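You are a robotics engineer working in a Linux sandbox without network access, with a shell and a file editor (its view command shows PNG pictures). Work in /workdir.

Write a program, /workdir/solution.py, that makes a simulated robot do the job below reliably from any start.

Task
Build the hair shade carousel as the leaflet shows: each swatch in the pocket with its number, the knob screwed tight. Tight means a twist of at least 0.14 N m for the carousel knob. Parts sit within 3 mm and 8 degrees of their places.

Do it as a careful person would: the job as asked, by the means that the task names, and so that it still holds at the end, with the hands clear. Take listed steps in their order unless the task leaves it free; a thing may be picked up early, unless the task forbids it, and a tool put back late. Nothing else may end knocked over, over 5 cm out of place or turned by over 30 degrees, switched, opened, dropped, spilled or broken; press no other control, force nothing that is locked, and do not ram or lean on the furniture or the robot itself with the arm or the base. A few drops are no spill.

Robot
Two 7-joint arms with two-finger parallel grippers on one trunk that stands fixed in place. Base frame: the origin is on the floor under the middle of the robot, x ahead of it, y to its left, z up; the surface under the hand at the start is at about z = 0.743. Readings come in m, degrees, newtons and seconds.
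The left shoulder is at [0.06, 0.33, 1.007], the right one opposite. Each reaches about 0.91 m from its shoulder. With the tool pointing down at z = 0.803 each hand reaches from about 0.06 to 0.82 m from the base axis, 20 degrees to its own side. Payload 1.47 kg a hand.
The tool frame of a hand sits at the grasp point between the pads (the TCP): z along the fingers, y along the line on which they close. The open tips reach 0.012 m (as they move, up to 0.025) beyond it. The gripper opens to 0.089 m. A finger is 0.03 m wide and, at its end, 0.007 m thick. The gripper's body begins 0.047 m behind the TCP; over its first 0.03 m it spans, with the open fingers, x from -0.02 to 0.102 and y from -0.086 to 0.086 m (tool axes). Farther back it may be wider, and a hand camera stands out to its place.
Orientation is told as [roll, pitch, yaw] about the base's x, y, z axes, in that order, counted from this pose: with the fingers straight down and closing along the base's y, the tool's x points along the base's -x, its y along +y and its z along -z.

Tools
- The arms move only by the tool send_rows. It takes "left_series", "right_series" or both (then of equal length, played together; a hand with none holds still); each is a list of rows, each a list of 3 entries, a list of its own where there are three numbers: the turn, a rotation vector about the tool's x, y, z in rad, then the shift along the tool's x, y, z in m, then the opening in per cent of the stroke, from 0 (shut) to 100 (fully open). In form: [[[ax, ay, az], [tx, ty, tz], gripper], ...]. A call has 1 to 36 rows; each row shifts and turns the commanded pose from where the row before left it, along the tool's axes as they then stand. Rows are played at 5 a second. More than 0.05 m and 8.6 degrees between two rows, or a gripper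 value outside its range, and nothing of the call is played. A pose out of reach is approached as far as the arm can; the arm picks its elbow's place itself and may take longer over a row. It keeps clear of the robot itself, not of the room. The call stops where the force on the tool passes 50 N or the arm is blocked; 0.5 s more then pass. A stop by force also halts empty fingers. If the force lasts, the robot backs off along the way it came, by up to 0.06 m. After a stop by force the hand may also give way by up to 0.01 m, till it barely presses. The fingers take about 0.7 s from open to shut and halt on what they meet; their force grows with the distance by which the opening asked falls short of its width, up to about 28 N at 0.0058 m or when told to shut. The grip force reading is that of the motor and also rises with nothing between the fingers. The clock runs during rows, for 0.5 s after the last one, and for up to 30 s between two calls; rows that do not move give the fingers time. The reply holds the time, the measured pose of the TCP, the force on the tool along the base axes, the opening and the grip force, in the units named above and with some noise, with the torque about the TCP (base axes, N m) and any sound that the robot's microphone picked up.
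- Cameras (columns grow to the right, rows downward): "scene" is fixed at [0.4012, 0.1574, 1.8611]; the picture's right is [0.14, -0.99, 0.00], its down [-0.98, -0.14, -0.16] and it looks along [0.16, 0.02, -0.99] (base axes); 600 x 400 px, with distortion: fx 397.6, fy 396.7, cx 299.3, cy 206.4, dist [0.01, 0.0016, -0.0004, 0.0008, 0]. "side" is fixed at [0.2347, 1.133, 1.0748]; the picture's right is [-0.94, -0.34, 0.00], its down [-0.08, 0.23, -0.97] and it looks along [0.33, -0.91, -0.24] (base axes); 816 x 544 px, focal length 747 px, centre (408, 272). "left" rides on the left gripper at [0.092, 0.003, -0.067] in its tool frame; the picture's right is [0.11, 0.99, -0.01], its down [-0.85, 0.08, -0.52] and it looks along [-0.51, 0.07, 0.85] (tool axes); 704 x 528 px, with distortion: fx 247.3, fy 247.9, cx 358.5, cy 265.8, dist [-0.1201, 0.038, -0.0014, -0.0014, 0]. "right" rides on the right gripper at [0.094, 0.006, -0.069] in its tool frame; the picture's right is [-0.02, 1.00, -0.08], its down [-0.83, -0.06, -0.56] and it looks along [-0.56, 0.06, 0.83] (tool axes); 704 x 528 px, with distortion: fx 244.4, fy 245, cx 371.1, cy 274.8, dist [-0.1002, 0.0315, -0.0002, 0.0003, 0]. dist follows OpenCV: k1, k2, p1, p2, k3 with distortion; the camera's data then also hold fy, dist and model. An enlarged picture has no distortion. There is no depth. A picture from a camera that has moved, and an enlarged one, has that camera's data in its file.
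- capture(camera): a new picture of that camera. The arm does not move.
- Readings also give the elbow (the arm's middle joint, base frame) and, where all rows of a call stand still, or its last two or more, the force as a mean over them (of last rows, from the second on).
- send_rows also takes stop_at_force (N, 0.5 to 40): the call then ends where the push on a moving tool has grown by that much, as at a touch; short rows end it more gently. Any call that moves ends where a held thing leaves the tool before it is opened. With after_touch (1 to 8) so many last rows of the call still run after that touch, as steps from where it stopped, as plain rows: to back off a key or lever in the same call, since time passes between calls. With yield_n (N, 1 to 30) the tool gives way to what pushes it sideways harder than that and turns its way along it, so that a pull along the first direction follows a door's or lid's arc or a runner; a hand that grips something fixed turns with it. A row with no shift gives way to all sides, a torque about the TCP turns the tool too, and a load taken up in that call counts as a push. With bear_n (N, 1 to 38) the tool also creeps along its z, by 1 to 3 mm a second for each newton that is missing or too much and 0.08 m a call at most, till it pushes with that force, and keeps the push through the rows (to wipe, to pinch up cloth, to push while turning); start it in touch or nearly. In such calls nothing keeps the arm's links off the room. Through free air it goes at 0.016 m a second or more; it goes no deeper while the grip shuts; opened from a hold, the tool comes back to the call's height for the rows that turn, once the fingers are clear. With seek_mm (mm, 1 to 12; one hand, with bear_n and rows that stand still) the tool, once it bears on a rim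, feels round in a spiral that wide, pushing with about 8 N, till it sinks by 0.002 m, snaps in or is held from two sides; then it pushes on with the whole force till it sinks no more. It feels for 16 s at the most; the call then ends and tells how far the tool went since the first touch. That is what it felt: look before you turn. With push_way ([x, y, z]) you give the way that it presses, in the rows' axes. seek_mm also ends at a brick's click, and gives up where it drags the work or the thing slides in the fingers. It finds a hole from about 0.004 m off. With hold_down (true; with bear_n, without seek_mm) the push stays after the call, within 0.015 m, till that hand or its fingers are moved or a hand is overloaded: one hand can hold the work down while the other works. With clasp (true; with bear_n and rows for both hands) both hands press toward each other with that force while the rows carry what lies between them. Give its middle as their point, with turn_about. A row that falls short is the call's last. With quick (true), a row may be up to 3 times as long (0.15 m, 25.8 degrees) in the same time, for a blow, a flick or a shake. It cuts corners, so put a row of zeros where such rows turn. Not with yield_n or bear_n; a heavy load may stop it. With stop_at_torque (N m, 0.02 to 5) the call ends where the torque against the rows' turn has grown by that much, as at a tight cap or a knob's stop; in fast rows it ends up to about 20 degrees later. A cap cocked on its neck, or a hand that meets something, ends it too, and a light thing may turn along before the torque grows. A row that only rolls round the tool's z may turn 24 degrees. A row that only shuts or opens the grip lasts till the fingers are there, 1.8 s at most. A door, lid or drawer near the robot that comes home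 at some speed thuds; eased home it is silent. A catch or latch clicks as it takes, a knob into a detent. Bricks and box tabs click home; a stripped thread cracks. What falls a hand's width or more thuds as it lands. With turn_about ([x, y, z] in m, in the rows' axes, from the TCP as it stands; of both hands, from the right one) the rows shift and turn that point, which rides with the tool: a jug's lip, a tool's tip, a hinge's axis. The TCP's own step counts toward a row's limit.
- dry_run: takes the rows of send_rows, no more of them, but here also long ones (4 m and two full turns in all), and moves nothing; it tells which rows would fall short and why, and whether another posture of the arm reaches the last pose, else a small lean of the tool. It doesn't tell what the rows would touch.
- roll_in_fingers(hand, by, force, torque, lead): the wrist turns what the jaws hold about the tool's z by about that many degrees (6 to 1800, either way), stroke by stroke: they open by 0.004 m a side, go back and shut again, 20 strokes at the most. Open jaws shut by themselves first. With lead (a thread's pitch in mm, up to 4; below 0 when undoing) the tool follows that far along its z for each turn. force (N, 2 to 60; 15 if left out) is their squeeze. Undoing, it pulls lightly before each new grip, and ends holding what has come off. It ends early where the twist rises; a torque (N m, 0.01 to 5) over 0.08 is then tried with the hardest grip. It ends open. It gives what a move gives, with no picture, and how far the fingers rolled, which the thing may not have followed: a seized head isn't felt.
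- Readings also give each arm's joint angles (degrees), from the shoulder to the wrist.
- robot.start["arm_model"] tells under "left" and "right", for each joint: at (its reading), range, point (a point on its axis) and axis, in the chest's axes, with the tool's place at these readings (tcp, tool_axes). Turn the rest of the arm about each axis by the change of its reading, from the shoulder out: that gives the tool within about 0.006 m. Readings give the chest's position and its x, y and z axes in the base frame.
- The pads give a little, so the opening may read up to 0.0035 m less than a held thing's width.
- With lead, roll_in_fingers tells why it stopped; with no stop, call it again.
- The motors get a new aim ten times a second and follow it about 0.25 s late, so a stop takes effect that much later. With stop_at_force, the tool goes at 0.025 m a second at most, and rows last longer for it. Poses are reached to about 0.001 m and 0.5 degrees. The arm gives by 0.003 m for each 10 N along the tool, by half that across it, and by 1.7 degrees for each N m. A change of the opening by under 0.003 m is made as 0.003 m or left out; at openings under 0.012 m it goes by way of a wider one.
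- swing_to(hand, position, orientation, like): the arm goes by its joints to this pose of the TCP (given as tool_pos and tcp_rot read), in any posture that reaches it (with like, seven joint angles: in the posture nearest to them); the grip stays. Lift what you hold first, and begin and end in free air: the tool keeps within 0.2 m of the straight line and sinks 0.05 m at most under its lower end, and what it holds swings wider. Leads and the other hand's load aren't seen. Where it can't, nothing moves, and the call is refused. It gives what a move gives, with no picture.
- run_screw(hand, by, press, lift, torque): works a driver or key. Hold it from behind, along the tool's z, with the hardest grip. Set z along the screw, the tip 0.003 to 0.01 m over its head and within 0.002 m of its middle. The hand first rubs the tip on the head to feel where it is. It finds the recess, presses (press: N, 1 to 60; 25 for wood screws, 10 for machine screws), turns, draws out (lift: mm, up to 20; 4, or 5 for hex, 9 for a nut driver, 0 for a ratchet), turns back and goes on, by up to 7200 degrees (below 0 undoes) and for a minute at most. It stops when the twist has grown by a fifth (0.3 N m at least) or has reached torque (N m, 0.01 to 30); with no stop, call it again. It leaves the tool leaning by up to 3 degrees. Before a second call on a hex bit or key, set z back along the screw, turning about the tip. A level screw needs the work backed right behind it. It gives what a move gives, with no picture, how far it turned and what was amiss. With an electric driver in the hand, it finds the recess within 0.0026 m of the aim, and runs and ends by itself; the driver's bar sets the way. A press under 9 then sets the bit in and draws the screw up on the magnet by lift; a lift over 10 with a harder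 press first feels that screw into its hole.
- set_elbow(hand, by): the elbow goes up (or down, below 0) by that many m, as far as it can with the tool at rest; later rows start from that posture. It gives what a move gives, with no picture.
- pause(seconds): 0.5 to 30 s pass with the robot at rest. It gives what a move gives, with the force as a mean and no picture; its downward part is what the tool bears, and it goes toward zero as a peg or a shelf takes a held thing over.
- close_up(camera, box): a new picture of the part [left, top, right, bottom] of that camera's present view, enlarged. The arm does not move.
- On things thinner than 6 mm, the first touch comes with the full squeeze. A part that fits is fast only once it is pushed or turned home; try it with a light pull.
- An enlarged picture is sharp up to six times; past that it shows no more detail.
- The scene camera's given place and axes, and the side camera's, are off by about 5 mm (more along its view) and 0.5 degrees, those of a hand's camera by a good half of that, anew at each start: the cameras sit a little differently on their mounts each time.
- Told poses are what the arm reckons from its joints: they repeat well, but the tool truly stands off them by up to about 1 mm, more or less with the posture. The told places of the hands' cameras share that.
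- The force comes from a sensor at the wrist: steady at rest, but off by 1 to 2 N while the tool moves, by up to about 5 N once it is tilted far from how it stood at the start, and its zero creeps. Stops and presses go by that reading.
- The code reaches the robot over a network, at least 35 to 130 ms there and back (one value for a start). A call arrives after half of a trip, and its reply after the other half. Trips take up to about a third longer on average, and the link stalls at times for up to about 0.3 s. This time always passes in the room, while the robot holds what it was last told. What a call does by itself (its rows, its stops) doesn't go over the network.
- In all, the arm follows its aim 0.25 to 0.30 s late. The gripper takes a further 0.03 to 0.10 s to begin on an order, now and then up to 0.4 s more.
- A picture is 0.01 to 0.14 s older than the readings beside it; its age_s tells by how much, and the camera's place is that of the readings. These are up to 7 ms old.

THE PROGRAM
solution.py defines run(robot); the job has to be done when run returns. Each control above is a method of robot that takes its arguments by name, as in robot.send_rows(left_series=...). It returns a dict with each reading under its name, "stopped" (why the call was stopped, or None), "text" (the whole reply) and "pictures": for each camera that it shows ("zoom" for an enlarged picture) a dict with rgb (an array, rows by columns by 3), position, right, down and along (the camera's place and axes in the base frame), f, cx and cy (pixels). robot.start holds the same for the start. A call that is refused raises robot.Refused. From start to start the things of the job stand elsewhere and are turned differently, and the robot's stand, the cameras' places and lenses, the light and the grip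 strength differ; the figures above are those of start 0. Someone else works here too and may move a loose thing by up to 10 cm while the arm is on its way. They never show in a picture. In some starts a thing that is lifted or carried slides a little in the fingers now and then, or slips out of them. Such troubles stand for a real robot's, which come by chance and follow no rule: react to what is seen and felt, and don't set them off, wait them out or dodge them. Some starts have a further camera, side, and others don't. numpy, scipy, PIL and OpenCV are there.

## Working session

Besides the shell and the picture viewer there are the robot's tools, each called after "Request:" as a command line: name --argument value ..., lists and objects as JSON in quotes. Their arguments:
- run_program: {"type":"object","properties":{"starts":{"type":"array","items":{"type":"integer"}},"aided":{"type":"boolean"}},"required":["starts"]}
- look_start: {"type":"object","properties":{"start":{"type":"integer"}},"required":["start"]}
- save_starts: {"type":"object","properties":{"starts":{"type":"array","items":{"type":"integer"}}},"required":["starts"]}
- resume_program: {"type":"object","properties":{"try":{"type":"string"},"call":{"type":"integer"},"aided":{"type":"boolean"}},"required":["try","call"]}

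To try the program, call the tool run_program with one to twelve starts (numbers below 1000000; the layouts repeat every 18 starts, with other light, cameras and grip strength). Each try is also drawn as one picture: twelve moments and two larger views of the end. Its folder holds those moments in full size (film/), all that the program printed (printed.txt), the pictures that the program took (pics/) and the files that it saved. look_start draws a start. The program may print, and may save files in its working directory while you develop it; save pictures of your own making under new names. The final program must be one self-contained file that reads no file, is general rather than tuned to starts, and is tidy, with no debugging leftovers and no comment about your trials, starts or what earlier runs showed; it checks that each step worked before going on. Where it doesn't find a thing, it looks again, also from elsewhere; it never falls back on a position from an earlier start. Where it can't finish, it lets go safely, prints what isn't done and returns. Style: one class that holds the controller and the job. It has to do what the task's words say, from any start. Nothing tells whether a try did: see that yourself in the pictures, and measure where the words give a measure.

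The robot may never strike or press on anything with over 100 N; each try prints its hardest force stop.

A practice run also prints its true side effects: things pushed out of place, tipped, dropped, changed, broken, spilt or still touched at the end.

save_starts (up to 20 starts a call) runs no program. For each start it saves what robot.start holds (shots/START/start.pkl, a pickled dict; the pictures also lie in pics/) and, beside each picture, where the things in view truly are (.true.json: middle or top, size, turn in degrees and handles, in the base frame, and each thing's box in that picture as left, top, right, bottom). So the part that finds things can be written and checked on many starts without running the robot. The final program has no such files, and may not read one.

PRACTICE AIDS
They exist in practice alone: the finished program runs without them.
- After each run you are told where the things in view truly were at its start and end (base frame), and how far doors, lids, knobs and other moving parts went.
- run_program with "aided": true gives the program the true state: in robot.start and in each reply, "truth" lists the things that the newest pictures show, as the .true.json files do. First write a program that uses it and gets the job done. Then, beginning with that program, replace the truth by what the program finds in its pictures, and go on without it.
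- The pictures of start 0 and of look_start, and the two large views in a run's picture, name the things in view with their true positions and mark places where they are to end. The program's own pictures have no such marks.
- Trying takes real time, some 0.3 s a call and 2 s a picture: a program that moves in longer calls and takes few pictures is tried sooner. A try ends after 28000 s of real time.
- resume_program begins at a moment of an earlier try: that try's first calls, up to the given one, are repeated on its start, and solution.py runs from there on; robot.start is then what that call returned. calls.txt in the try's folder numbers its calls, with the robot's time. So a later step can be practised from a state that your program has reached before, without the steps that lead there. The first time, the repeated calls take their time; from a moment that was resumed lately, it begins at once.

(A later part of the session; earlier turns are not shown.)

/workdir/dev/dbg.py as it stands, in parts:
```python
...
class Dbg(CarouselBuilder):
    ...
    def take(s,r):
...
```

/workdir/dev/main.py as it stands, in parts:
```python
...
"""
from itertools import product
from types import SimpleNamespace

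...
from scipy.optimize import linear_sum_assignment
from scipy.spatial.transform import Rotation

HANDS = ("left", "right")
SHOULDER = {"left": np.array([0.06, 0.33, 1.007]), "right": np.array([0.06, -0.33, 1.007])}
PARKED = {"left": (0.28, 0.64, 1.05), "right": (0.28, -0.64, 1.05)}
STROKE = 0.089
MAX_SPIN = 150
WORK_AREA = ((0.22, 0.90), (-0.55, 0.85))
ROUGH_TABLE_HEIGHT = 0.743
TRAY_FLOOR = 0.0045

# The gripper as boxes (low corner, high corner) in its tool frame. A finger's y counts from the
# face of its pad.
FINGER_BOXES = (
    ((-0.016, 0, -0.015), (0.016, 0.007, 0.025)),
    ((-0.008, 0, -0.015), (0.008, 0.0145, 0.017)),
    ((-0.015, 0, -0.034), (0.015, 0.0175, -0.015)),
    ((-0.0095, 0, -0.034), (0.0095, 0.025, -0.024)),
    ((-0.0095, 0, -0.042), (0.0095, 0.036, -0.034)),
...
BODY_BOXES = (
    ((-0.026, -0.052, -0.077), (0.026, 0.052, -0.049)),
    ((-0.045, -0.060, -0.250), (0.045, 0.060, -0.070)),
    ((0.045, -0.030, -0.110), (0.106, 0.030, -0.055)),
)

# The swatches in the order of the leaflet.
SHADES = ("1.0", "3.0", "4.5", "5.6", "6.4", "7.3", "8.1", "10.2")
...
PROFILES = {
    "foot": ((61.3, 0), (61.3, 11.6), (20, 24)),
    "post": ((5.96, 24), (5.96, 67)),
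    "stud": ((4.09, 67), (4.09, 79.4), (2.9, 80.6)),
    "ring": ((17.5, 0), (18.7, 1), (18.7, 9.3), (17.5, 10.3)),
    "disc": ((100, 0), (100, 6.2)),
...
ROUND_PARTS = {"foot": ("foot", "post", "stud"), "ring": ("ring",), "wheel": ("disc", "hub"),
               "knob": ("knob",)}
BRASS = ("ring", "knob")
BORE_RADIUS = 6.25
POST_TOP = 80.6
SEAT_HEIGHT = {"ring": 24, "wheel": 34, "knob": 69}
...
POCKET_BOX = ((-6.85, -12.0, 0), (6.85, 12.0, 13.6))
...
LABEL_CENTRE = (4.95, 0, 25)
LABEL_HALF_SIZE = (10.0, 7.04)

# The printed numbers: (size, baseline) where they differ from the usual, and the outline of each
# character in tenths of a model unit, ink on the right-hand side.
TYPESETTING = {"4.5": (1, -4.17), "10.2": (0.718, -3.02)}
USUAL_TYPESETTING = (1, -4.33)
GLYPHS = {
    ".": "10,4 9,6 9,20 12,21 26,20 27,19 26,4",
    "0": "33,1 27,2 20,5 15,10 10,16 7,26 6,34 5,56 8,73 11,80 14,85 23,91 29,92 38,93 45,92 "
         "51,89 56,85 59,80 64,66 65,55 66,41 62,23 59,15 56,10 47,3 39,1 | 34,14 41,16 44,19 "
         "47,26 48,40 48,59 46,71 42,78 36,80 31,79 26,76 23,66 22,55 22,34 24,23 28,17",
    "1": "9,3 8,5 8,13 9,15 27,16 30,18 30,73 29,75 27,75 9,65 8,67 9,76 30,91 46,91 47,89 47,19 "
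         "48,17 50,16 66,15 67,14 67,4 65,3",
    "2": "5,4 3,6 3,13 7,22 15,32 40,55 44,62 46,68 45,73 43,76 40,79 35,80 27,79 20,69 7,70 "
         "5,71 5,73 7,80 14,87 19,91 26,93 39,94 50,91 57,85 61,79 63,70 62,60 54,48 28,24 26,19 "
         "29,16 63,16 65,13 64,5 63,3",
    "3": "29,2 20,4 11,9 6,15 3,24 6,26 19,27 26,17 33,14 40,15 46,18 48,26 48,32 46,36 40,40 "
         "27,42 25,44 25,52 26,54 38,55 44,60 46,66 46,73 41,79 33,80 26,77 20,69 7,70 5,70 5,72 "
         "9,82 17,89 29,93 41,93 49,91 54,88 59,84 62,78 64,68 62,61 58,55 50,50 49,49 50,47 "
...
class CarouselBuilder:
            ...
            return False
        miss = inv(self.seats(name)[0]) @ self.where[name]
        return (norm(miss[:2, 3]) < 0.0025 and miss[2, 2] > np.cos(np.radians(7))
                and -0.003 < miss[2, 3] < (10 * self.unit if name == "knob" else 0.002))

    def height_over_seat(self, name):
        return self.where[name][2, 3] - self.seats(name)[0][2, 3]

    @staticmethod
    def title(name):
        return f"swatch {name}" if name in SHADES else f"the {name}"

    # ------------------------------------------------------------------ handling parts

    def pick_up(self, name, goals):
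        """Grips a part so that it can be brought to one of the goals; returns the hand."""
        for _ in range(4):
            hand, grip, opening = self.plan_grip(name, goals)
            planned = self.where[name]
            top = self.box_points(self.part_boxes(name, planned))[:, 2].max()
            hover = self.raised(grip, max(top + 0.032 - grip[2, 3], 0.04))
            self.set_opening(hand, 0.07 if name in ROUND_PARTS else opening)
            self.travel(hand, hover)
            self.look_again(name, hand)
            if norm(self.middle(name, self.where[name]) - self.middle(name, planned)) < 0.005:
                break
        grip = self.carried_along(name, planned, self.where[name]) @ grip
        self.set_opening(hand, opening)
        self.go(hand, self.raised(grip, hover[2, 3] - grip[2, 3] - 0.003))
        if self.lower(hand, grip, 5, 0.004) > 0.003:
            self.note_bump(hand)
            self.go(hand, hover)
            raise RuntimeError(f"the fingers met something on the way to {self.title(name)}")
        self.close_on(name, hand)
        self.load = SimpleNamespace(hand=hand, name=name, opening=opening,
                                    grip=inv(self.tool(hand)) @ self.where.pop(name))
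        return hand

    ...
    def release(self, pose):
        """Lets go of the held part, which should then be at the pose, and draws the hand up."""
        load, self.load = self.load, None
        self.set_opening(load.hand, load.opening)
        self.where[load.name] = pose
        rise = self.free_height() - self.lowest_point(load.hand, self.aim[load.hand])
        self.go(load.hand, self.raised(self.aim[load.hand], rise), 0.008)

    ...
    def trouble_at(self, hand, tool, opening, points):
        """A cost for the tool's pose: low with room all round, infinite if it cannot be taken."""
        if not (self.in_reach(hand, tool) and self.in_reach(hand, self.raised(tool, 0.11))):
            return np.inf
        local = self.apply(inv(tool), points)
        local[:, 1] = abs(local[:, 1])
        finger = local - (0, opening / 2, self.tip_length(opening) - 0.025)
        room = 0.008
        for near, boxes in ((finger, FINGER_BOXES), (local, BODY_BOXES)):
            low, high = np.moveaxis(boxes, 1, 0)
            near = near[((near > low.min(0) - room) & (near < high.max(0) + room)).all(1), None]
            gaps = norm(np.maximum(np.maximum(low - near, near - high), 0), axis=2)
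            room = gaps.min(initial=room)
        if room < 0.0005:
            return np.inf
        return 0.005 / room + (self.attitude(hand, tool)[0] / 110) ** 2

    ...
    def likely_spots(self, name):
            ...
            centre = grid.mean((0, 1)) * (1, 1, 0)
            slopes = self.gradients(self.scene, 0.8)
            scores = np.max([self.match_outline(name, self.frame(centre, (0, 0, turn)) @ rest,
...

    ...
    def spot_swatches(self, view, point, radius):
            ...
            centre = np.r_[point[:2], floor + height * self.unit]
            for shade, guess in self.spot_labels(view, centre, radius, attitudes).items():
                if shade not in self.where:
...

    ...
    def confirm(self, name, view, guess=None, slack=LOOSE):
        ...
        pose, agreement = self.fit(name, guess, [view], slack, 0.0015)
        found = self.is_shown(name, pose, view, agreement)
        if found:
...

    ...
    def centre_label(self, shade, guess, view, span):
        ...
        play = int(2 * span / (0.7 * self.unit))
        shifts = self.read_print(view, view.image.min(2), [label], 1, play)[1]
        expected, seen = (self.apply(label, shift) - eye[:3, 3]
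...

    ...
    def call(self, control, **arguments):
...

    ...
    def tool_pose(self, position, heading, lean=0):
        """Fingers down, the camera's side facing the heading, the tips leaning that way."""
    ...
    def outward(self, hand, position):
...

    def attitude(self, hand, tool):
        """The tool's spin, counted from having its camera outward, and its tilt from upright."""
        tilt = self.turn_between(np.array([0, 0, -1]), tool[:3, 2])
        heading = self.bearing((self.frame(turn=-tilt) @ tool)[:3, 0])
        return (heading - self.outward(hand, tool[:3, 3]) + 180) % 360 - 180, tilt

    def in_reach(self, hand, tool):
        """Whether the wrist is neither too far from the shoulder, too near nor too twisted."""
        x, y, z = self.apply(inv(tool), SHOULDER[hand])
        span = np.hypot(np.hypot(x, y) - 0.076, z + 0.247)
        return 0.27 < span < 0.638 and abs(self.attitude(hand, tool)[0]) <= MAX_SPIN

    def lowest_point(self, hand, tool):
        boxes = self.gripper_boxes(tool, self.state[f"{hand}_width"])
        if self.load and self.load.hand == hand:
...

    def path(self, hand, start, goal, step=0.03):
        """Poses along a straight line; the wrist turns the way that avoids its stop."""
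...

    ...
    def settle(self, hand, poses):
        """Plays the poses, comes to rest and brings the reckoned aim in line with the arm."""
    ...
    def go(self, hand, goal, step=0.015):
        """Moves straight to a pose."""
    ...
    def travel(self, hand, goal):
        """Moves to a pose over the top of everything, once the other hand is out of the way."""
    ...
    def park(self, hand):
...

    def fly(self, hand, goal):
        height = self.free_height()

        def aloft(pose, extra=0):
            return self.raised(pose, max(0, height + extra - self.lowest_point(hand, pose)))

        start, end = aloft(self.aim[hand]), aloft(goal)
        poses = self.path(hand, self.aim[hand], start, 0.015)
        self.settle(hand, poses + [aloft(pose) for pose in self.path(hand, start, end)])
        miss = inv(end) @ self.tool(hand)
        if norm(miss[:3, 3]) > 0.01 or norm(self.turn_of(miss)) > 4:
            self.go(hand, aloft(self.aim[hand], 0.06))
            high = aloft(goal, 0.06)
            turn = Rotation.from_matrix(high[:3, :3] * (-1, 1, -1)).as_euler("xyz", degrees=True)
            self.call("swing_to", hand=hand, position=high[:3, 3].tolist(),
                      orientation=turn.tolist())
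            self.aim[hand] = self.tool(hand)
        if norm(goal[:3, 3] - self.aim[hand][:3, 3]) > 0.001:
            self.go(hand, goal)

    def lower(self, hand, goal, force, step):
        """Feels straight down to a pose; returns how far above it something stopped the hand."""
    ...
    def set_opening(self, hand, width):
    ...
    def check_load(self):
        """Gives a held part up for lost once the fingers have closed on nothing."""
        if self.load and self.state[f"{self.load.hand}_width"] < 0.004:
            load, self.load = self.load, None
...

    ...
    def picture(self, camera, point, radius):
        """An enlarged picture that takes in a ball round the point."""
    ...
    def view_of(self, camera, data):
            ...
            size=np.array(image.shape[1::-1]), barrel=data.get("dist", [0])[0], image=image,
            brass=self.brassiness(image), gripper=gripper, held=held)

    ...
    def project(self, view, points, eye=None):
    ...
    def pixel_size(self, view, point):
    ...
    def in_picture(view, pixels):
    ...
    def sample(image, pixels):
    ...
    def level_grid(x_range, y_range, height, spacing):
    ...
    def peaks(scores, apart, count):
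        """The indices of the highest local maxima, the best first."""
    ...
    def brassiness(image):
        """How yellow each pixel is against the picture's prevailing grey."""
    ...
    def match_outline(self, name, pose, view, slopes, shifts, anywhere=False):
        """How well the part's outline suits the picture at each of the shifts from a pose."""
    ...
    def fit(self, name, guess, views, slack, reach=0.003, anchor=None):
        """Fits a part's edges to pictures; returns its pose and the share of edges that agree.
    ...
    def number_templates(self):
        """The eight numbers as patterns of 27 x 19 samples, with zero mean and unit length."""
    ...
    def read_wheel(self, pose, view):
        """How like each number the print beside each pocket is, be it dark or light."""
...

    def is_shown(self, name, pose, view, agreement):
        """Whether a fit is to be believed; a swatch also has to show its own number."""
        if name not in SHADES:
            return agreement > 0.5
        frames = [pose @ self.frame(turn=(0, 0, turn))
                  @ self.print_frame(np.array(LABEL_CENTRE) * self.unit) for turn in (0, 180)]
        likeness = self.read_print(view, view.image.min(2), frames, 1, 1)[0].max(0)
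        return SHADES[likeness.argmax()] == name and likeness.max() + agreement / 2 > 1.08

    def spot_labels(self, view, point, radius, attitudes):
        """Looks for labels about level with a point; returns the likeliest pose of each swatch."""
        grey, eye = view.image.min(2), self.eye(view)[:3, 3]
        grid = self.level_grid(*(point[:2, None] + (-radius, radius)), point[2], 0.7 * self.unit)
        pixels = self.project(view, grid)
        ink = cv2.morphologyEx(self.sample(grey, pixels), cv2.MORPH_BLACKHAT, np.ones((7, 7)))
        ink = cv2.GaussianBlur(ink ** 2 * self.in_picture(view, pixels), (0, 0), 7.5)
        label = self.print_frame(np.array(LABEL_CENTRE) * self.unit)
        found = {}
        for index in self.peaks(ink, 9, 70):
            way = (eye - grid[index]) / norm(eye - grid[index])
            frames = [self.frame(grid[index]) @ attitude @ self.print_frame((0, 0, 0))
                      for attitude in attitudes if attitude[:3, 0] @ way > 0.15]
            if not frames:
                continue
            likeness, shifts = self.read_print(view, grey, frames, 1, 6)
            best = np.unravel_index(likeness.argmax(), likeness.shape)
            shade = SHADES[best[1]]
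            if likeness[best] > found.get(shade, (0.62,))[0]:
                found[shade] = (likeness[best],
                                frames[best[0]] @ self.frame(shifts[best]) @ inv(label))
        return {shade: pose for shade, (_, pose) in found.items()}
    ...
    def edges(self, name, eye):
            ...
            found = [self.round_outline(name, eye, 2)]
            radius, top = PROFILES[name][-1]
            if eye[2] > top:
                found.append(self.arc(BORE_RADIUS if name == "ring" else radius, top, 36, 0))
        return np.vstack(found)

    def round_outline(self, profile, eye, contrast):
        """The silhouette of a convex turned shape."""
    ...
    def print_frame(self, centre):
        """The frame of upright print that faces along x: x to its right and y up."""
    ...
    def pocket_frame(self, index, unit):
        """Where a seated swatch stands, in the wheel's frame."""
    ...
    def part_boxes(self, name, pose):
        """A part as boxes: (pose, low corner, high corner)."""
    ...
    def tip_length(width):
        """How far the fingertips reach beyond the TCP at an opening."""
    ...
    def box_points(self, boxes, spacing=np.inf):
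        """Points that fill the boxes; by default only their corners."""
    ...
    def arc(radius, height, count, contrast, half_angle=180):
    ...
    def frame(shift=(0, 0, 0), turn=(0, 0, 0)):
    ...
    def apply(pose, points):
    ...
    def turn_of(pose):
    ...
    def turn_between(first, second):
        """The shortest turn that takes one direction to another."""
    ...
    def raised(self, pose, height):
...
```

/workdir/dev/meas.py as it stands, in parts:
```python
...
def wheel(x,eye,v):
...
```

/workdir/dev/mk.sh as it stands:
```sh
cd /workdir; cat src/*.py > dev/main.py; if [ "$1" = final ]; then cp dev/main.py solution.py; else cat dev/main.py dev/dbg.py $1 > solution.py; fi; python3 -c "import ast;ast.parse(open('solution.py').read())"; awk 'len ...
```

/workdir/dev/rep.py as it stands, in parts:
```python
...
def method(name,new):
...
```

View /workdir/v/a.png

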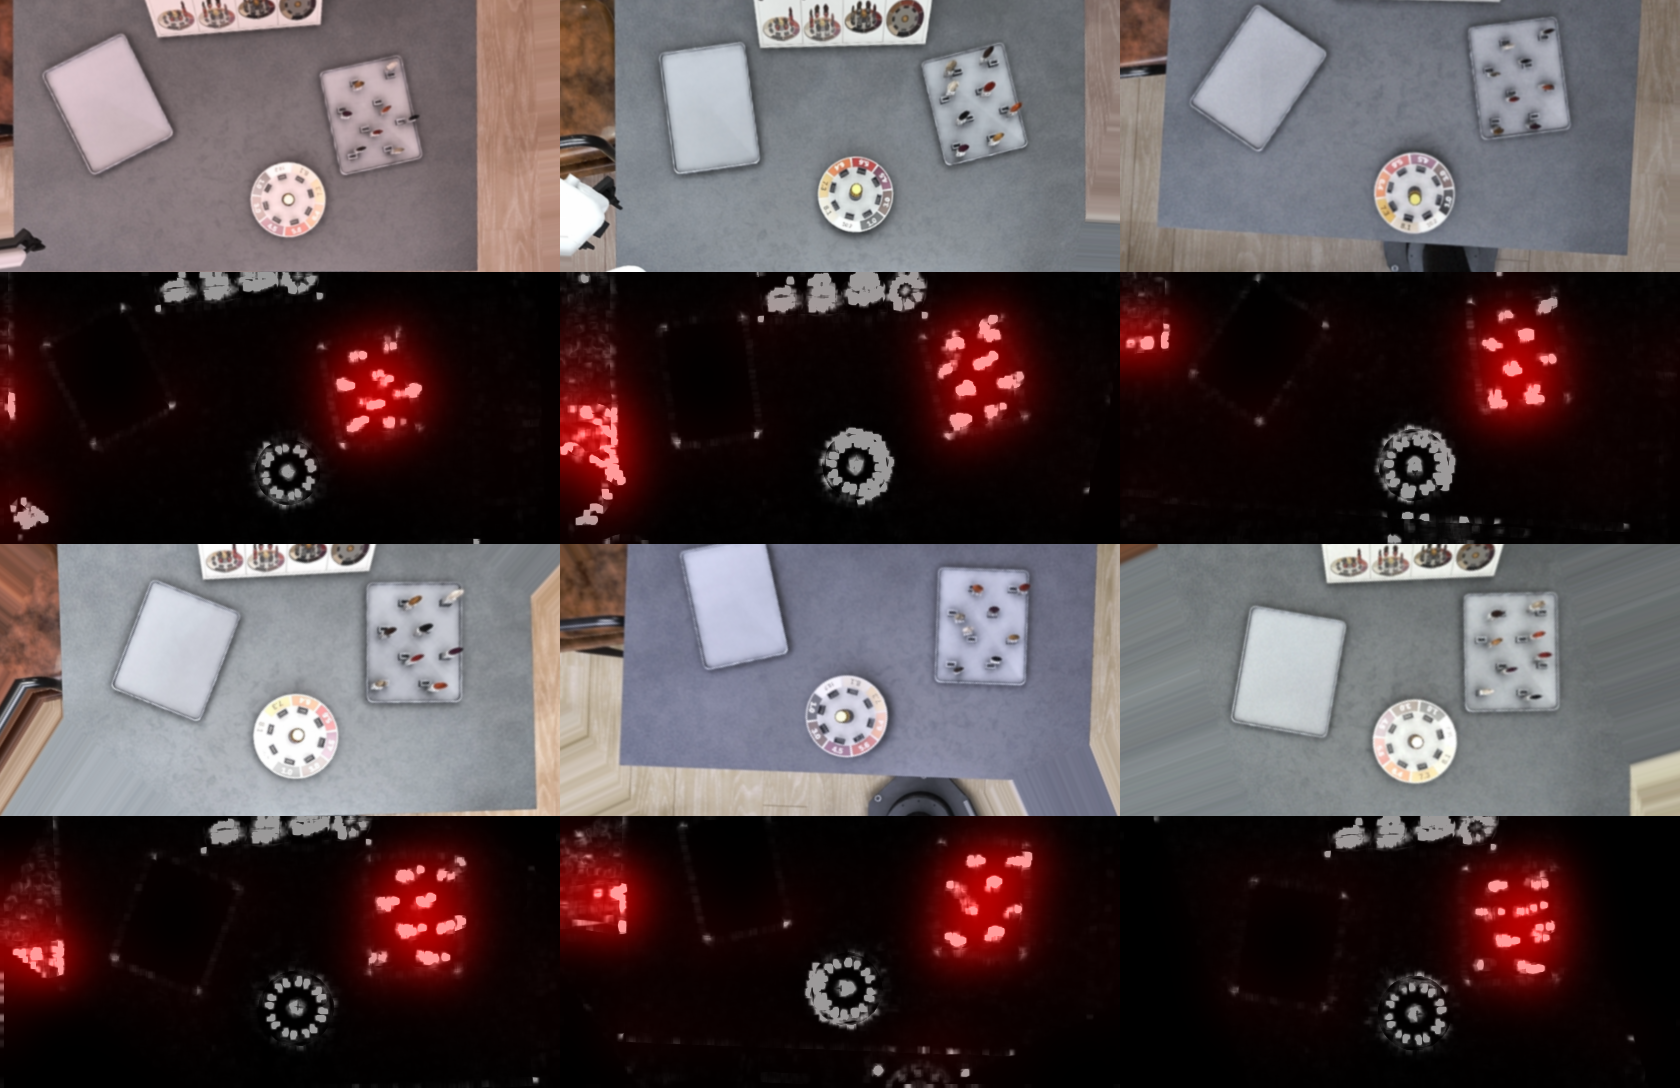

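```bash
cd /workdir && cat runs/016_*/printed.txt | grep -E "^  fit" | awk '{n=$2; if(n~/[0-9]/)n="sw"; for(i=3;i<=NF;i++) if($i~/^q[01]\./){print n,$(i-1),substr($i,2)}}' | python3 -c "
import sys,collections,numpy as np
d=collections.defaultdict(list)
for l in sys.stdin:
    a,b,q=l.split(); d[a,b].append(float(q))
for k in sorted(d): print(k,len(d[k]),sorted(d[k])[:6],np.median(d[k]))"
cp -r src dev/src_v1
cat > src/1_job.py <<'E'

TIGHT_TWIST = 0.14
AIMED_TWIST = 0.23
THREAD_PITCH = 0.00125
ATTEMPTS = 10

# How far off a guess may be in a fit: three shifts and three turns.
SLIDING = (0.004, 0.004, 0.0006, 0.1, 0.1, 8)
STANDING = (0.004, 0.004, 0.005, 0.1, 0.1, 8)
LOOSE = (0.005, 0.005, 0.005, 10, 10, 10)

# Stands for a hand camera: distance, the wrist's spin, and the slant of the view ahead and aside.
FROM_ABOVE = ((0.3, 0, 0, 0), (0.25, 0, 20, 0), (0.3, 60, -5, 0), (0.3, 0, 35, 0), (0.3, 0, -20, 0))
CLOSE_BY = ((0.22, 0, 0, 0), (0.22, 0, 30, 0), (0.22, 0, 10, 30), (0.22, 0, 10, -30),
            (0.22, 0, -30, 0), (0.24, 0, 45, 0))
ALL_ROUND = ((0.3, 0, 45, 0), (0.3, 0, 22, 39), (0.3, 0, 22, -39), (0.25, 0, 0, 0),
             (0.28, 0, -20, 39), (0.28, 0, -20, -39), (0.25, 0, -40, 0))
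EVERY_SPIN = ((0.3, -70, 3, 0), (0.19, -30, 13, 0), (0.24, 0, -24, 0), (0.34, 0, 28, 0),
              (0.19, 35, 8, 0), (0.24, 75, -7, 0), (0.24, 125, -27, 0))


class CarouselBuilder:
    """Controls the robot and does the job."""

    def __init__(self, robot):
        self.robot = robot
        self.state = dict(robot.start)
        self.aim = {hand: self.tool(hand) for hand in HANDS}
        self.opening = dict.fromkeys(HANDS, STROKE)
        self.at_work = set(HANDS)
        self.load = None                    # the held part: hand, name and pose in the tool frame
        self.unit = 0.001                   # the length of a model unit
        self.table = ROUGH_TABLE_HEIGHT
        self.mount = {}                     # the measured error of each hand camera's mount
        self.where = {}                     # the measured pose of each part at rest
        self.last_seen = {}                 # where a part went missing
        self.fitted = set()                 # the parts that have been seen in their places
        self.tried = []                     # where the hand was in grips that came to nothing
        self.pocket_of = {}                 # the wheel's pocket for each shade
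        self.twist = 0.0                    # the twist that the knob has been felt to bear
        self.idle_twist = 0.0               # what the wrist read before the last grip
        self.scene = None                   # the scene camera's last picture
        self.templates = self.number_templates()
        self.lens = {camera: self.view_of(camera, robot.start["pictures"][camera])
                     for camera in ("scene", *HANDS)}
        for hand in HANDS:
            self.lens[hand].pose = inv(self.tool(hand)) @ self.lens[hand].pose

    # ------------------------------------------------------------------ the job

    def build(self):
        """Follows the leaflet step by step and tells what is left undone."""
        steps = [(self.size_up, "wheel"), (self.set_out, "foot"), (self.install, "ring"),
                 (self.install, "wheel"), (self.screw_on, "knob")]
        if all(self.persist(*step) for step in steps):
            self.persist(self.calibrate_other_hand)
            for _ in range(3):
                for shade in SHADES:
                    self.persist(self.install, shade)
                self.persist(self.inspect)
                if self.fitted >= set(SHADES):
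                    break
        self.persist(self.clear_hands)
        undone = [f"{self.title(name)} is not in its place" for name in (*SEAT_HEIGHT, *SHADES)
                  if name not in self.fitted]
        if self.twist < TIGHT_TWIST:
            undone.append("the knob is not tight")
        print("Not done: " + "; ".join(undone) if undone else
              f"The carousel is built; the knob bore a twist of {self.twist:.2f} N m.")

    def persist(self, step, *parts):
        """Tries a step until it works, each time from fresh looks; tells whether it did."""
        for attempt in range(ATTEMPTS):
            try:
                self.let_go()
                if attempt and "foot" in self.where:
                    self.find_carousel(self.working_hand())
                step(*parts)
                return True
            except (RuntimeError, self.robot.Refused) as trouble:
                print(f"Setback: {trouble}")
                for name in parts:
                    self.forget(name)
            except LookupError as trouble:
                print(f"Setback: {trouble}")
                break
        return False

    def size_up(self, wheel):
        """Measures the wheel, which gives the size of all parts, and reads its numbers."""
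        self.locate(wheel)
        self.table = self.where[wheel][2, 3] - TRAY_FLOOR

    def set_out(self, foot):
        """Stands the foot on bare table where both hands reach all round it."""
        self.locate(foot)
        start, site = self.where[foot][:3, 3], self.bare_spot(BUILDING_SITE, 0.14)
        if norm(start - site) > 0.03 or self.tilt_of(self.where[foot]) > 1:
            goals = self.turned_every_way(self.frame(site))
            way_is_free = self.room_at(np.linspace(start, site, 20)).min() > 0.05
            hand = self.pick_up(foot, goals)
            if way_is_free:
                self.go(hand, self.raised(self.aim[hand], 0.022), 0.006)
                self.go(hand, self.raised(self.tool_for(goals), 0.022))
            else:
                self.travel(hand, self.raised(self.tool_for(goals), 0.022))
            self.set_down(goals)
            self.measure(foot, hand)
        self.table = self.where[foot][2, 3]

    def install(self, name):
        """Fetches a part and puts it in its place, until it is seen to sit there."""
        for _ in range(6):
            self.locate(name)
            if name in self.fitted or self.is_seated(name):
                self.fitted.add(name)
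                return
            if not (self.is_handy(name) and self.plan_grip(name, self.seats(name))):
                self.stand_up(name)
                continue
            hand = self.pick_up(name, self.seats(name))
            self.insert()
            self.set_opening(hand, 0.07)
            if name != "wheel":
                self.sight_carousel(hand)
            self.look_again(name, hand, LOOSE if name not in BRASS else STANDING)
        raise RuntimeError(f"{self.title(name)} has not gone home")

    def screw_on(self, knob):
        """Runs the knob down its thread stroke by stroke, then turns it on until it is tight."""
        self.install(knob)
        hand = self.nearer_hand(self.where["foot"][:3, 3])
        for _ in range(14):
            grip = self.take_knob(hand, 115)
            stroke = [grip @ self.frame((0, 0, THREAD_PITCH * turn / 360), (0, 0, turn))
                      for turn in range(10, 241, 10)]
            stopped = self.play(hand, stroke, stop_at_torque=0.1, bear_n=4)
            self.aim[hand] = self.tool(hand)
            self.set_opening(hand, self.open_width(knob))
            if stopped:
                break
            sunk = min(THREAD_PITCH * 240 / 360, self.height_over_seat(knob))
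            self.where[knob] = self.raised(self.where[knob], -sunk)
        self.take_knob(hand, 45)
        twist = self.twist_home(hand)
        self.set_opening(hand, self.open_width(knob))
        self.measure(knob, hand)
        self.find_carousel(hand)
        if self.height_over_seat(knob) > 0.003:
            raise RuntimeError("the knob has not run down its thread")
        self.twist = max(self.twist, twist)
        if self.twist < 1.25 * TIGHT_TWIST:
            raise RuntimeError(f"the knob bore only {twist:.2f} N m")

    def take_knob(self, hand, spin):
        """Grips the knob on the post with the wrist wound to the given spin."""
        place = self.apply(self.where["foot"], (0, 0, POST_TOP * self.unit))
        place[2] = self.where["knob"][2, 3] + 0.005 + self.tip_length(self.grip_width("knob"))
        grip = self.tool_pose(place, self.outward(hand, place) + spin)
        if norm(self.aim[hand][:3, 3] - place) > 0.01:
            self.travel(hand, self.raised(grip, 0.03))
            self.set_opening(hand, self.open_width("knob"))
            if self.lower(hand, grip, 6, 0.004) > 0.003:
                raise RuntimeError("the fingers do not get round the knob")
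        self.go(hand, grip)
        self.close_on("knob", hand)
        return self.aim[hand]

    def twist_home(self, hand):
        """Turns the gripped knob in small steps; returns the greatest twist felt at rest."""
        twists = [0.0]
        while len(twists) < 40 and twists[-1] < AIMED_TWIST:
            self.play(hand, [self.aim[hand] @ self.frame(turn=(0, 0, 3))] * 3)
            twists.append(self.state[f"{hand}_moment"][2] - self.idle_twist)
        return max(twists)

    def calibrate_other_hand(self):
        for hand in set(HANDS) - self.mount.keys():
            self.calibrate(hand)

    def inspect(self):
        """Looks the finished carousel over; a swatch that does not show counts as missing."""
        hand = self.working_hand()
        self.sight_carousel(hand)
        unseen = self.fitted & set(SHADES)
        centre = self.apply(self.where["wheel"], (0, 0, 30 * self.unit))
        for view in self.views(hand, centre, 0.075, CLOSE_BY[1:] + ALL_ROUND):
            unseen = {shade for shade in unseen
                      if self.track(shade, self.where[shade], view, SLIDING, 0.003) is None}
            if not unseen:
                return
        for shade in unseen:
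            self.forget(shade)

    def clear_hands(self):
        for hand in sorted(self.at_work):
            self.park(hand)

    def seats(self, name):
        """The poses in which a part is in its place."""
        if name in SHADES:
            seat = self.where["wheel"] @ self.pocket_frame(self.pocket_of[name], self.unit)
            return [seat, seat @ self.frame(turn=(0, 0, 180))]
        return self.turned_every_way(self.raised(self.where["foot"], SEAT_HEIGHT[name] * self.unit))

    def is_seated(self, name):
        """Whether a part's measured pose is its place.

        The knob need only stand on its thread. The wheel hides the foot, but nowhere else than on
        the post can it be level at its height.
        """
        miss = inv(self.seats(name)[0]) @ self.where[name]
        return ((name == "wheel" or norm(miss[:2, 3]) < 0.003) and self.tilt_of(miss) < 7
                and -0.004 < miss[2, 3] < (11 * self.unit if name == "knob" else 0.004))

    def height_over_seat(self, name):
        return self.where[name][2, 3] - self.seats(name)[0][2, 3]

    @staticmethod
    def title(name):
        return f"swatch {name}" if name in SHADES else f"the {name}"
E
cat > src/2_handle.py <<'E'

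    # ------------------------------------------------------------------ handling parts

    def pick_up(self, name, goals):
        """Grips a part so that it can be brought to one of the goals; returns the hand."""
        for _ in range(4):
            plan, planned = self.plan_grip(name, goals), self.where[name]
            if not plan:
                raise RuntimeError(f"no hand gets at {self.title(name)}")
            hand, grip = plan
            top = self.box_points(self.part_boxes(name, planned))[:, 2].max()
            hover = self.raised(grip, max(top + 0.032 - grip[2, 3], 0.04))
            self.tried.append(self.landmarks(grip, self.open_width(name)))
            self.set_opening(hand, 0.07 if name in ROUND_PARTS else self.open_width(name))
            self.travel(hand, hover)
            self.look_again(name, hand, LOOSE if name in SHADES else SLIDING)
            if norm(self.middle(name, self.where[name]) - self.middle(name, planned)) < 0.005:
                break
            self.tried.pop()
        grip = self.carried_along(name, planned, self.where[name]) @ grip
        self.set_opening(hand, self.open_width(name))
        self.go(hand, self.raised(grip, hover[2, 3] - grip[2, 3] - 0.003))
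        feel = 0.002 if self.is_toppled(name) else 0
        if self.lower(hand, self.raised(grip, -feel), 5, 0.003) > 0.0035 + feel:
            raise RuntimeError(f"the fingers met something on the way to {self.title(name)}")
        self.close_on(name, hand)
        grip = inv(self.tool(hand)) @ self.where.pop(name)
        if name in SHADES:
            grip = grip @ self.frame(turn=(0, 0, self.bearing(grip[1]) % 180 - 90))
        self.load, self.tried = SimpleNamespace(hand=hand, name=name, grip=grip), []
        return hand

    def close_on(self, name, hand):
        self.idle_twist = self.state[f"{hand}_moment"][2]
        self.set_opening(hand, 0)
        self.play(hand, [self.aim[hand]] * 2)
        widest = self.grip_width(name) + 0.005
        narrowest = EMPTY_GRIP if self.is_toppled(name) else widest - 0.01
        if not narrowest < self.state[f"{hand}_width"] < widest:
            self.set_opening(hand, self.open_width(name))
            raise RuntimeError(f"the fingers did not get {self.title(name)}")

    def insert(self):
        """Sets the held part on the post or in its pocket, by sight and then by feel."""
        hand, name = self.load.hand, self.load.name
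        depth = (POCKET_BOX[1][2] if name in SHADES else POST_TOP - SEAT_HEIGHT[name]) * self.unit
        entered = depth - 0.003
        home = {"ring": 0.003, "wheel": 0.003, "knob": entered}.get(name, depth / 2)
        for attempt in range(3):
            goal = self.line_up()
            self.travel(hand, self.raised(goal, depth + 0.008))
            self.lower(hand, self.raised(goal, -0.001), 4, 0.002)
            for _ in range(attempt if name in SHADES else 3):
                if self.tool(hand)[2, 3] - goal[2, 3] > home:
                    self.feel_for_hole(hand)
            short = self.tool(hand)[2, 3] - goal[2, 3]
            if short < (home if attempt < 2 else entered):
                seat = goal @ self.load.grip
                return self.release(self.raised(seat, short) if name == "knob" else seat)
        raise RuntimeError(f"{self.title(name)} does not find its way in")

    def line_up(self):
        """Holds the part over its seat and looks at both; returns the tool's pose that seats it."""
        hand, name = self.load.hand, self.load.name
        goal = self.tool_for(self.seats(name))
        for _ in range(3):
            self.travel(hand, self.aloft(hand, goal))
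            self.sight_load()
            if name != "wheel":
                self.sight_carousel(hand)
            goal = self.tool_for(self.seats(name))
            if norm(goal[:2, 3] - self.aim[hand][:2, 3]) < 0.008:
                break
        return goal

    def feel_for_hole(self, hand):
        down = -self.aim[hand][2, :3]
        self.play(hand, [self.aim[hand]] * 3, bear_n=5, seek_mm=3, push_way=down.tolist())
        self.aim[hand] = self.tool(hand)
        self.check_load()

    def stand_up(self, name):
        """Takes a part that lies badly to bare table and turns it towards upright.

        Where there is no room for that turn, it is laid down with its top away from the carousel,
        and a little on edge so that it settles flat, to be turned from there.
        """
        pose, site = self.where[name], self.bare_spot(LAY_BY, 0.12)
        turn = self.turn_between(pose[:3, 2], UP)
        if name not in SHADES:
            turn *= 75 / max(norm(turn), 75)
        goals = self.resting_poses(name, self.frame(turn=turn) @ pose, site)
        if (name in SHADES and not self.is_handy(name)) or not self.plan_grip(name, goals):
            away = self.bearing(site - self.where["foot"][:3, 3])
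            goals = self.resting_poses(name, pose @ self.frame(turn=(0, 0, 25)), site + 0.012 * UP)
            goals = [goal for goal in goals
                     if np.cos(np.radians(self.bearing(goal[:3, 2]) - away)) > 0.8]
        hand = self.pick_up(name, goals)
        self.travel(hand, self.raised(self.tool_for(goals), 0.025))
        self.set_down(goals)
        self.forget(name)

    def resting_poses(self, name, attitude, site):
        """The poses in which a part, tilted as in the attitude, touches down on the site."""
        pose = self.placed(name, attitude, site)
        lowest = self.box_points(self.part_boxes(name, pose))[:, 2].min()
        return self.turned_every_way(self.raised(pose, site[2] - lowest))

    def set_down(self, goals):
        """Lowers the held part onto the table at one of the goals, which it hangs over."""
        hand = self.load.hand
        if self.tilt_of(goals[0]) < 1:
            self.sight_load()
        goal = self.tool_for(goals)
        self.go(hand, self.raised(goal, 0.018), 0.005)
        self.lower(hand, self.raised(goal, -0.02), 3, 0.0015)
        self.release(self.tool(hand) @ self.load.grip)

    def release(self, pose):
        """Lets go of the held part, which should then be at the pose, and draws the hand up."""
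        load, self.load = self.load, None
        self.where[load.name] = pose
        self.set_opening(load.hand, self.open_width(load.name))
        self.go(load.hand, self.aloft(load.hand, self.aim[load.hand]), 0.008)

    def let_go(self):
        """Sets down on bare table whatever is still held after a setback."""
        if self.load:
            hand, name = self.load.hand, self.load.name
            held = self.middle(name, self.aim[hand] @ self.load.grip)
            over = self.frame(self.bare_spot(LAY_BY, 0.12) - held) @ self.aim[hand]
            down = self.raised(over, self.table - self.lowest_point(hand, over))
            self.travel(hand, self.aloft(hand, down))
            self.lower(hand, self.raised(down, -0.05), 4, 0.003)
            self.release(self.tool(hand) @ self.load.grip)
            self.forget(name)

    # ------------------------------------------------------------------ choosing a grip

    def grip_width(self, name):
        return {"foot": 11.9, "ring": 37.4, "wheel": 34, "knob": 31}.get(name, 24.2) * self.unit

    def open_width(self, name):
        return self.grip_width(name) + (0.012 if name in ROUND_PARTS else 0.008)

    def is_toppled(self, name):
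        return self.tilt_of(self.where[name]) > 40

    def is_handy(self, name):
        """Whether a part lies so that one grip can take it all the way to its seat."""
        return abs(self.where[name][2, 1]) < 0.45 if name in SHADES else not self.is_toppled(name)

    def upright_grips(self, name, hand):
        """Ways to hold a part from its top: (pose of the tool, how awkward it is)."""
        pose = self.where[name]
        if name in SHADES:
            contact = self.frame((0, 0, 62 * self.unit))
            for heading, lean, aside, depth in product(
                    (0, 180), (-10, 0, 10, 17, 24), (-0.007, 0, 0.007), (0.003, 0.010, 0.016)):
                tool = contact @ self.tool_pose((0, 0, 0), heading, lean)
                yield (pose @ tool @ self.frame((aside, 0, -depth)),
                       abs(lean) / 20 + 40 * abs(aside) + 50 * depth)
            return
        height = {"foot": 33, "ring": 1.8, "wheel": 12, "knob": 4}[name] * self.unit
        contact = self.apply(pose, (0, 0, height))
        tilt = self.turn_between(UP, pose[:3, 2])
        for spin, lean in product(range(-105, 106, 15), (0, 8, 16, 24, 32)):
            dip = 0.016 * np.sin(np.radians(lean))
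            tool = self.tool_pose((0, 0, dip), self.outward(hand, contact) + spin, lean)
            back = (dip * 0.6, 0, -self.tip_length(self.grip_width(name)))
            yield self.frame(contact, tilt) @ tool @ self.frame(back), lean / 10

    def toppled_grips(self, name):
        """Ways to hold a fallen part across its axis, with the lowest corners of the pads."""
        pose = self.where[name]
        for heading, lean, (along, under, awkward) in product(
                (0, 180), (-15, 0, 15, 30, 42, 50), HOLDS.get(name, HOLDS["swatch"])):
            slant = np.radians(abs(lean))
            inset = under * self.unit / (np.sin(slant) + np.cos(slant))
            contact = self.apply(pose, (0, 0, along * self.unit))
            tool = self.tool_pose(contact, self.bearing(pose[:3, 2]) + heading, lean)
            back = (np.sign(lean) * (0.015 - inset), 0,
                    inset - self.tip_length(self.grip_width(name)))
            yield tool @ self.frame(back), awkward + abs(lean) / 100

    def plan_grip(self, name, goals):
        """The hand and grip with most room, where the part is and at one of the goals, or None."""
        pose, opening = self.where[name], self.open_width(name)
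        here, there = self.obstacles(name, pose), self.obstacles(name, goals[0])
        tried = np.reshape(self.tried, (-1, 1, 3))
        least, plan = np.inf, None
        for hand in HANDS:
            effort = 3 * norm(pose[:3, 3] - SHOULDER[hand]) + 5 * (hand not in self.mount)
            for grip, awkward in (self.toppled_grips(name) if self.is_toppled(name)
                                  else self.upright_grips(name, hand)):
                apart = norm(tried - self.landmarks(grip, opening), axis=2)
                cost = effort + awkward + np.exp(-(apart / 0.012) ** 2).sum()
                if cost < least:
                    cost += self.trouble_at(hand, grip, opening, here)
                if cost < least:
                    cost += min(self.trouble_at(hand, goal @ inv(pose) @ grip, opening, there)
                                for goal in goals)
                if cost < least:
                    least, plan = cost, (hand, grip)
        return plan

    def landmarks(self, tool, opening):
        """The lowest point of each pad, and the camera."""
        corner, tip = -0.015 * np.sign(tool[2, 0].round(1)), self.tip_length(opening)
        return self.apply(tool, [(corner, opening / 2, tip), (corner, -opening / 2, tip),
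                                 self.lens["left"].pose[:3, 3]])

    def tool_for(self, goals):
        """The handiest pose of the tool that brings the held part to one of the goals."""
        load = self.load
        points = self.obstacles(load.name, goals[0])
        tools = [goal @ inv(load.grip) for goal in goals]
        arrived = norm(goals[0][:2, 3] - (self.aim[load.hand] @ load.grip)[:2, 3]) < 0.04
        costs = [self.trouble_at(load.hand, tool, self.open_width(load.name), points)
                 + arrived * norm(self.turn_of(inv(tool) @ self.aim[load.hand])) for tool in tools]
        if not np.isfinite(min(costs)):
            raise RuntimeError(f"{self.title(load.name)} is not held so that it can be set down")
        return tools[np.argmin(costs)]

    def obstacles(self, name, pose):
        """Points on whatever rises beside a part that is at the pose."""
        boxes = [box for other, place in self.where.items() if other != name
                 for box in self.part_boxes(other, place)]
        points = self.box_points(boxes, 0.007)
        floor = self.box_points(self.part_boxes(name, pose))[:, 2].min()
        return points[(norm(points - pose[:3, 3], axis=1) < 0.36) & (points[:, 2] > floor + 0.004)]

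    def trouble_at(self, hand, tool, opening, points):
        """A cost for the tool's pose: low with room all round, infinite if it cannot be taken."""
        spin, tilt = self.attitude(hand, tool)
        if not (norm(tilt) < MAX_LEAN and self.in_reach(hand, tool)
                and self.in_reach(hand, self.raised(tool, 0.11))):
            return np.inf
        body = self.box_points([(tool, *box) for box in BODY_BOXES])
        room = min(0.008, body[:, 2].min() - self.table - 0.004)
        local = self.apply(inv(tool), points)
        local[:, 1] = abs(local[:, 1])
        finger = local - (0, opening / 2, self.tip_length(opening) - 0.025)
        for near, boxes in ((finger, FINGER_BOXES), (local, BODY_BOXES)):
            low, high = np.moveaxis(boxes, 1, 0)
            near = near[((near > low.min(0) - room) & (near < high.max(0) + room)).all(1), None]
            gaps = norm(np.maximum(np.maximum(low - near, near - high), 0), axis=2)
            room = gaps.min(initial=room)
        if room < 0.0005:
            return np.inf
        return 0.005 / room + (spin / 110) ** 2 + (norm(tilt) / MAX_LEAN) ** 2

    def carried_along(self, name, before, after):
        """The motion between two poses of a part, leaving out a round part's spin."""
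        if name in SHADES:
            return after @ inv(before)
        return (self.frame(after[:3, 3], self.turn_between(before[:3, 2], after[:3, 2]))
                @ self.frame(-before[:3, 3]))

    def turned_every_way(self, pose):
        """The pose turned about the upright through its origin."""
        return [self.frame(pose[:3, 3], (0, 0, turn)) @ self.frame(-pose[:3, 3]) @ pose
                for turn in range(0, 360, 30)]

    def nearer_hand(self, point):
        return min(HANDS, key=lambda hand: norm(point - SHOULDER[hand]))

    def working_hand(self):
        return max(self.at_work, default="right")
E
cat > src/3_find.py <<'E'

    # ------------------------------------------------------------------ finding parts

    def locate(self, name):
        """Searches for a part whose place is not known, from the likeliest spot on."""
        if name in self.where:
            return
        for point in self.likely_spots(name):
            survey = self.survey_swatches if name in SHADES else self.survey_round_part
            survey(name, self.nearer_hand(point), point)
            if name in self.where:
                return
        raise LookupError(f"{self.title(name)} is nowhere to be seen")

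    def likely_spots(self, name):
        """Where it went missing, what the scene camera suggests, and then the whole table."""
        rest = self.frame((0, 0, self.table + TRAY_FLOOR / 2))
        height = self.middle(name, rest)[2]
        hints = [np.r_[self.last_seen[name][:2], height]] if name in self.last_seen else []
        yield from hints
        self.clear_hands()
        grid = self.level_grid(*WORK_AREA, height, 0.0025)
        centre = grid.mean((0, 1))
        self.scene = self.picture("scene", centre, 0.48)
        if name in SHADES:
            details = cv2.cornerMinEigenVal(self.table_colours(grid).mean(2), 7).clip(0, 0.015)
            details *= ~self.footprints(grid, 0.03) * (abs(grid[..., 0] - centre[0]) < 0.24)
            scores = cv2.GaussianBlur(details, (0, 0), 25) * np.exp(-(grid[..., 1] / 0.6) ** 2)
        else:
            slopes = self.gradients(self.scene, 0.8)
            scores = np.max([self.match_outline(name, self.placed(name, attitude, centre),
                                                self.scene, slopes, grid - centre, True)
                             for attitude in self.attitudes(name, fallen=False)], 0)
            scores[self.footprints(grid, -0.003)] = 0
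        suggested = [grid[index] for index in self.peaks(scores, 15, 3)]
        yield from suggested
        everywhere = grid[50::75, 45::80].reshape(-1, 3)
        yield from everywhere[np.argsort(norm(everywhere - [*hints, *suggested, centre][0], axis=1))]

    def table_colours(self, grid):
        """The logarithms of the colours that the scene camera last saw at the points of a grid."""
        return np.log(self.sample(self.scene.image, self.project(self.scene, grid)) + 12)

    def footprints(self, grid, margin, names=None):
        """Which points of a grid lie under the known parts."""
        covered = np.zeros(grid.shape[:2], bool)
        for name in self.where.keys() & (names or self.where.keys()):
            reach = {"foot": 62, "wheel": 100}.get(name, 18) * self.unit + margin
            covered |= norm(grid[..., :2] - self.where[name][:2, 3], axis=2) < reach
        return covered

    def room_at(self, points):
        """How much bare table there is round each point; a foot yet to be set out is ignored."""
        grid = self.level_grid((0.15, 0.9), (-0.5, 0.6), self.table, 0.0025)
        shown = self.table_colours(grid)
        hue = cv2.GaussianBlur(shown - shown.mean(2, keepdims=True), (0, 0), 2)
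        taken = ((norm(np.gradient(shown, axis=(0, 1)), axis=0).max(2) > 0.05)
                 | (norm(hue - np.median(hue, (0, 1)), axis=2) > 0.1) | self.footprints(grid, 0))
        if not (self.fitted or self.load):
            taken &= ~self.footprints(grid, 0.03, {"foot"})
        return KDTree(grid[taken][:, :2]).query(points[:, :2])[0]

    def bare_spot(self, wish, room):
        """A place near the wished one with that much bare table round it, or the next best."""
        shifts = self.level_grid((-0.06, 0.1), (-0.1, 0.1), 0, 0.005).reshape(-1, 3)
        places = shifts + (*wish, self.table)
        return places[np.argmax(3 * np.minimum(self.room_at(places), room) - norm(shifts, axis=1))]

    def views(self, hand, point, radius, stands):
        """Pictures of a point from those of the stands that the hand can take."""
        for distance, spin, ahead, aside in stands:
            tool = (self.frame(point, (0, 0, self.outward(hand, point) + spin))
                    @ self.frame(turn=(aside, -ahead, 0)) @ self.tool_pose(distance * UP, 0, 12)
                    @ self.frame(-self.lens[hand].pose[:3, 3]))
            tool = self.aloft(hand, tool)
            if self.in_reach(hand, tool):
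                self.travel(hand, tool)
                if not self.load:
                    self.set_opening(hand, 0.07)
                yield self.picture(hand, point, radius)

    def survey_round_part(self, name, hand, point):
        """Looks round a point from above, and then closely at whatever resembles the part."""
        radius = 0.17 if name == "wheel" else 0.13
        for view in islice(self.views(hand, point, radius, FROM_ABOVE), 1):
            for pose in islice(self.resemblances(name, view, point), 3):
                self.where[name] = pose
                with suppress(RuntimeError):
                    return self.measure(name, hand) if self.pocket_of else self.calibrate(hand)
                del self.where[name]

    def resemblances(self, name, view, point):
        """Poses at different places round a point at which the picture may show a round part."""
        places = []
        for fallen, heights in ((False, (0,)), (False, (0.03, 0.06)), (True, (0.005, 0.04))):
            scans = [self.scan(name, self.placed(name, attitude, point + height * UP), view, 0.12)
                     for attitude in self.attitudes(name, fallen) for height in heights]
            for pose, likeness in sorted(scans, key=lambda scan: -scan[1]):
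                place = self.middle(name, pose)[:2]
                if (likeness > (0.3 if name == "wheel" else 0.45)
                        and all(norm(place - other) > 0.02 for other in places)):
                    places.append(place)
                    yield pose

    def survey_swatches(self, wanted, hand, point):
        """Reads the labels round a point from several sides until all swatches are known."""
        went_missing = wanted in self.last_seen
        for shade in self.where.keys() & set(SHADES) - self.fitted:
            if norm(self.where[shade][:2, 3] - point[:2]) < 0.1:
                self.forget(shade)
        for view in self.views(hand, point, 0.14, ALL_ROUND):
            self.spot_swatches(view, point)
            if self.where.keys() >= set(SHADES):
                break
        if wanted in self.where and (went_missing or self.tilt_of(self.where[wanted]) > 5):
            try:
                self.measure(wanted, hand)
            except RuntimeError:
                self.forget(wanted)

    def spot_swatches(self, view, point):
        """Notes the poses of the missing swatches whose labels the picture shows."""
        standing = [self.frame(turn=(0, 0, turn)) for turn in range(0, 360, 12)]
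        lying = [pose @ self.frame(turn=(0, -90, 0)) for pose in standing]
        on_edge = [pose @ self.frame(turn=(side, 0, 0)) for pose in standing for side in (90, -90)]
        facing = self.frame(turn=self.turn_between(UP, self.eye(view)[:3, 3] - point))
        fallen = lying + on_edge + [facing @ pose for pose in lying]
        searches = [(TRAY_FLOOR + LABEL_CENTRE[2] * self.unit, standing, SLIDING),
                    (0.015, fallen, LOOSE)]
        if norm(point - self.where["wheel"][:3, 3]) < 0.2:
            searches.append((0.06, standing + fallen, LOOSE))
        for height, attitudes, slack in searches:
            centre = np.r_[point[:2], self.table + height]
            for shade, guess in self.spot_labels(view, centre, attitudes).items():
                pose = self.track(shade, guess, view, slack, 0.002)
                if pose is not None:
                    self.where[shade] = pose

    # ------------------------------------------------------------------ keeping track of parts

    def attitudes(self, name, fallen):
        """A coarse set of the ways in which a part stands upright, or else lies fallen."""
        step, tilts, spins = ATTITUDES.get(name, ATTITUDES["swatch"])
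        angles = product(range(0, 360, step), tilts, spins) if fallen else product([0], [0], spins)
        return [self.frame(turn=(0, 0, way)) @ self.frame(turn=(0, tilt, 0))
                @ self.frame(turn=(0, 0, spin)) for way, tilt, spin in angles]

    def placed(self, name, attitude, point):
        """The pose of a part that is turned as in the attitude and has its middle at the point."""
        return self.frame(point - self.middle(name, attitude)) @ attitude

    def scan(self, name, guess, view, span):
        """Shifts a guessed pose within a span to where it suits a picture best; tells how well."""
        if name in SHADES:
            return self.match_label(name, guess, view, span)
        spacing = max(0.001, span / (70 if name in BRASS else 40))
        shifts = self.level_grid((-span, span), (-span, span), 0, spacing)
        slopes = self.gradients(view, 0.6 * spacing / self.pixel_size(view, guess[:3, 3]))
        scores = self.match_outline(name, guess, view, slopes, shifts, span > 0.05)
        best = np.unravel_index(scores.argmax(), scores.shape)
        return self.frame(shifts[best]) @ guess, scores[best]

    def track(self, name, guess, view, slack, span=0.012, anchor=None):
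        """The pose of a part that lies within a span of the guess, or None."""
        turns = range(-20, 21, 5) if name == "wheel" else [0]
        guess = max((self.scan(name, guess @ self.frame(turn=(0, 0, turn)), view, span)
                     for turn in turns), key=lambda scan: scan[1])[0]
        reach = 0.001 if name in SHADES else 0.003
        pose, agreement = self.fit(name, guess, [view], slack, reach, anchor)
        return pose if self.is_shown(name, pose, view, agreement) else None

    def view_radius(self, name):
        return {"foot": 0.09, "wheel": 0.125, "ring": 0.06, "knob": 0.07}.get(name, 0.04)

    def look_again(self, name, hand, slack):
        """Measures a part anew from where the hand is."""
        guess = self.where[name]
        view = self.picture(hand, self.middle(name, guess), self.view_radius(name))
        self.note(name, self.track(name, guess, view, slack), [view])

    def measure(self, name, hand):
        """Measures a part from two sides, however it lies."""
        point = self.middle(name, self.where[name])
        views = list(islice(self.views(hand, point, self.view_radius(name), CLOSE_BY),
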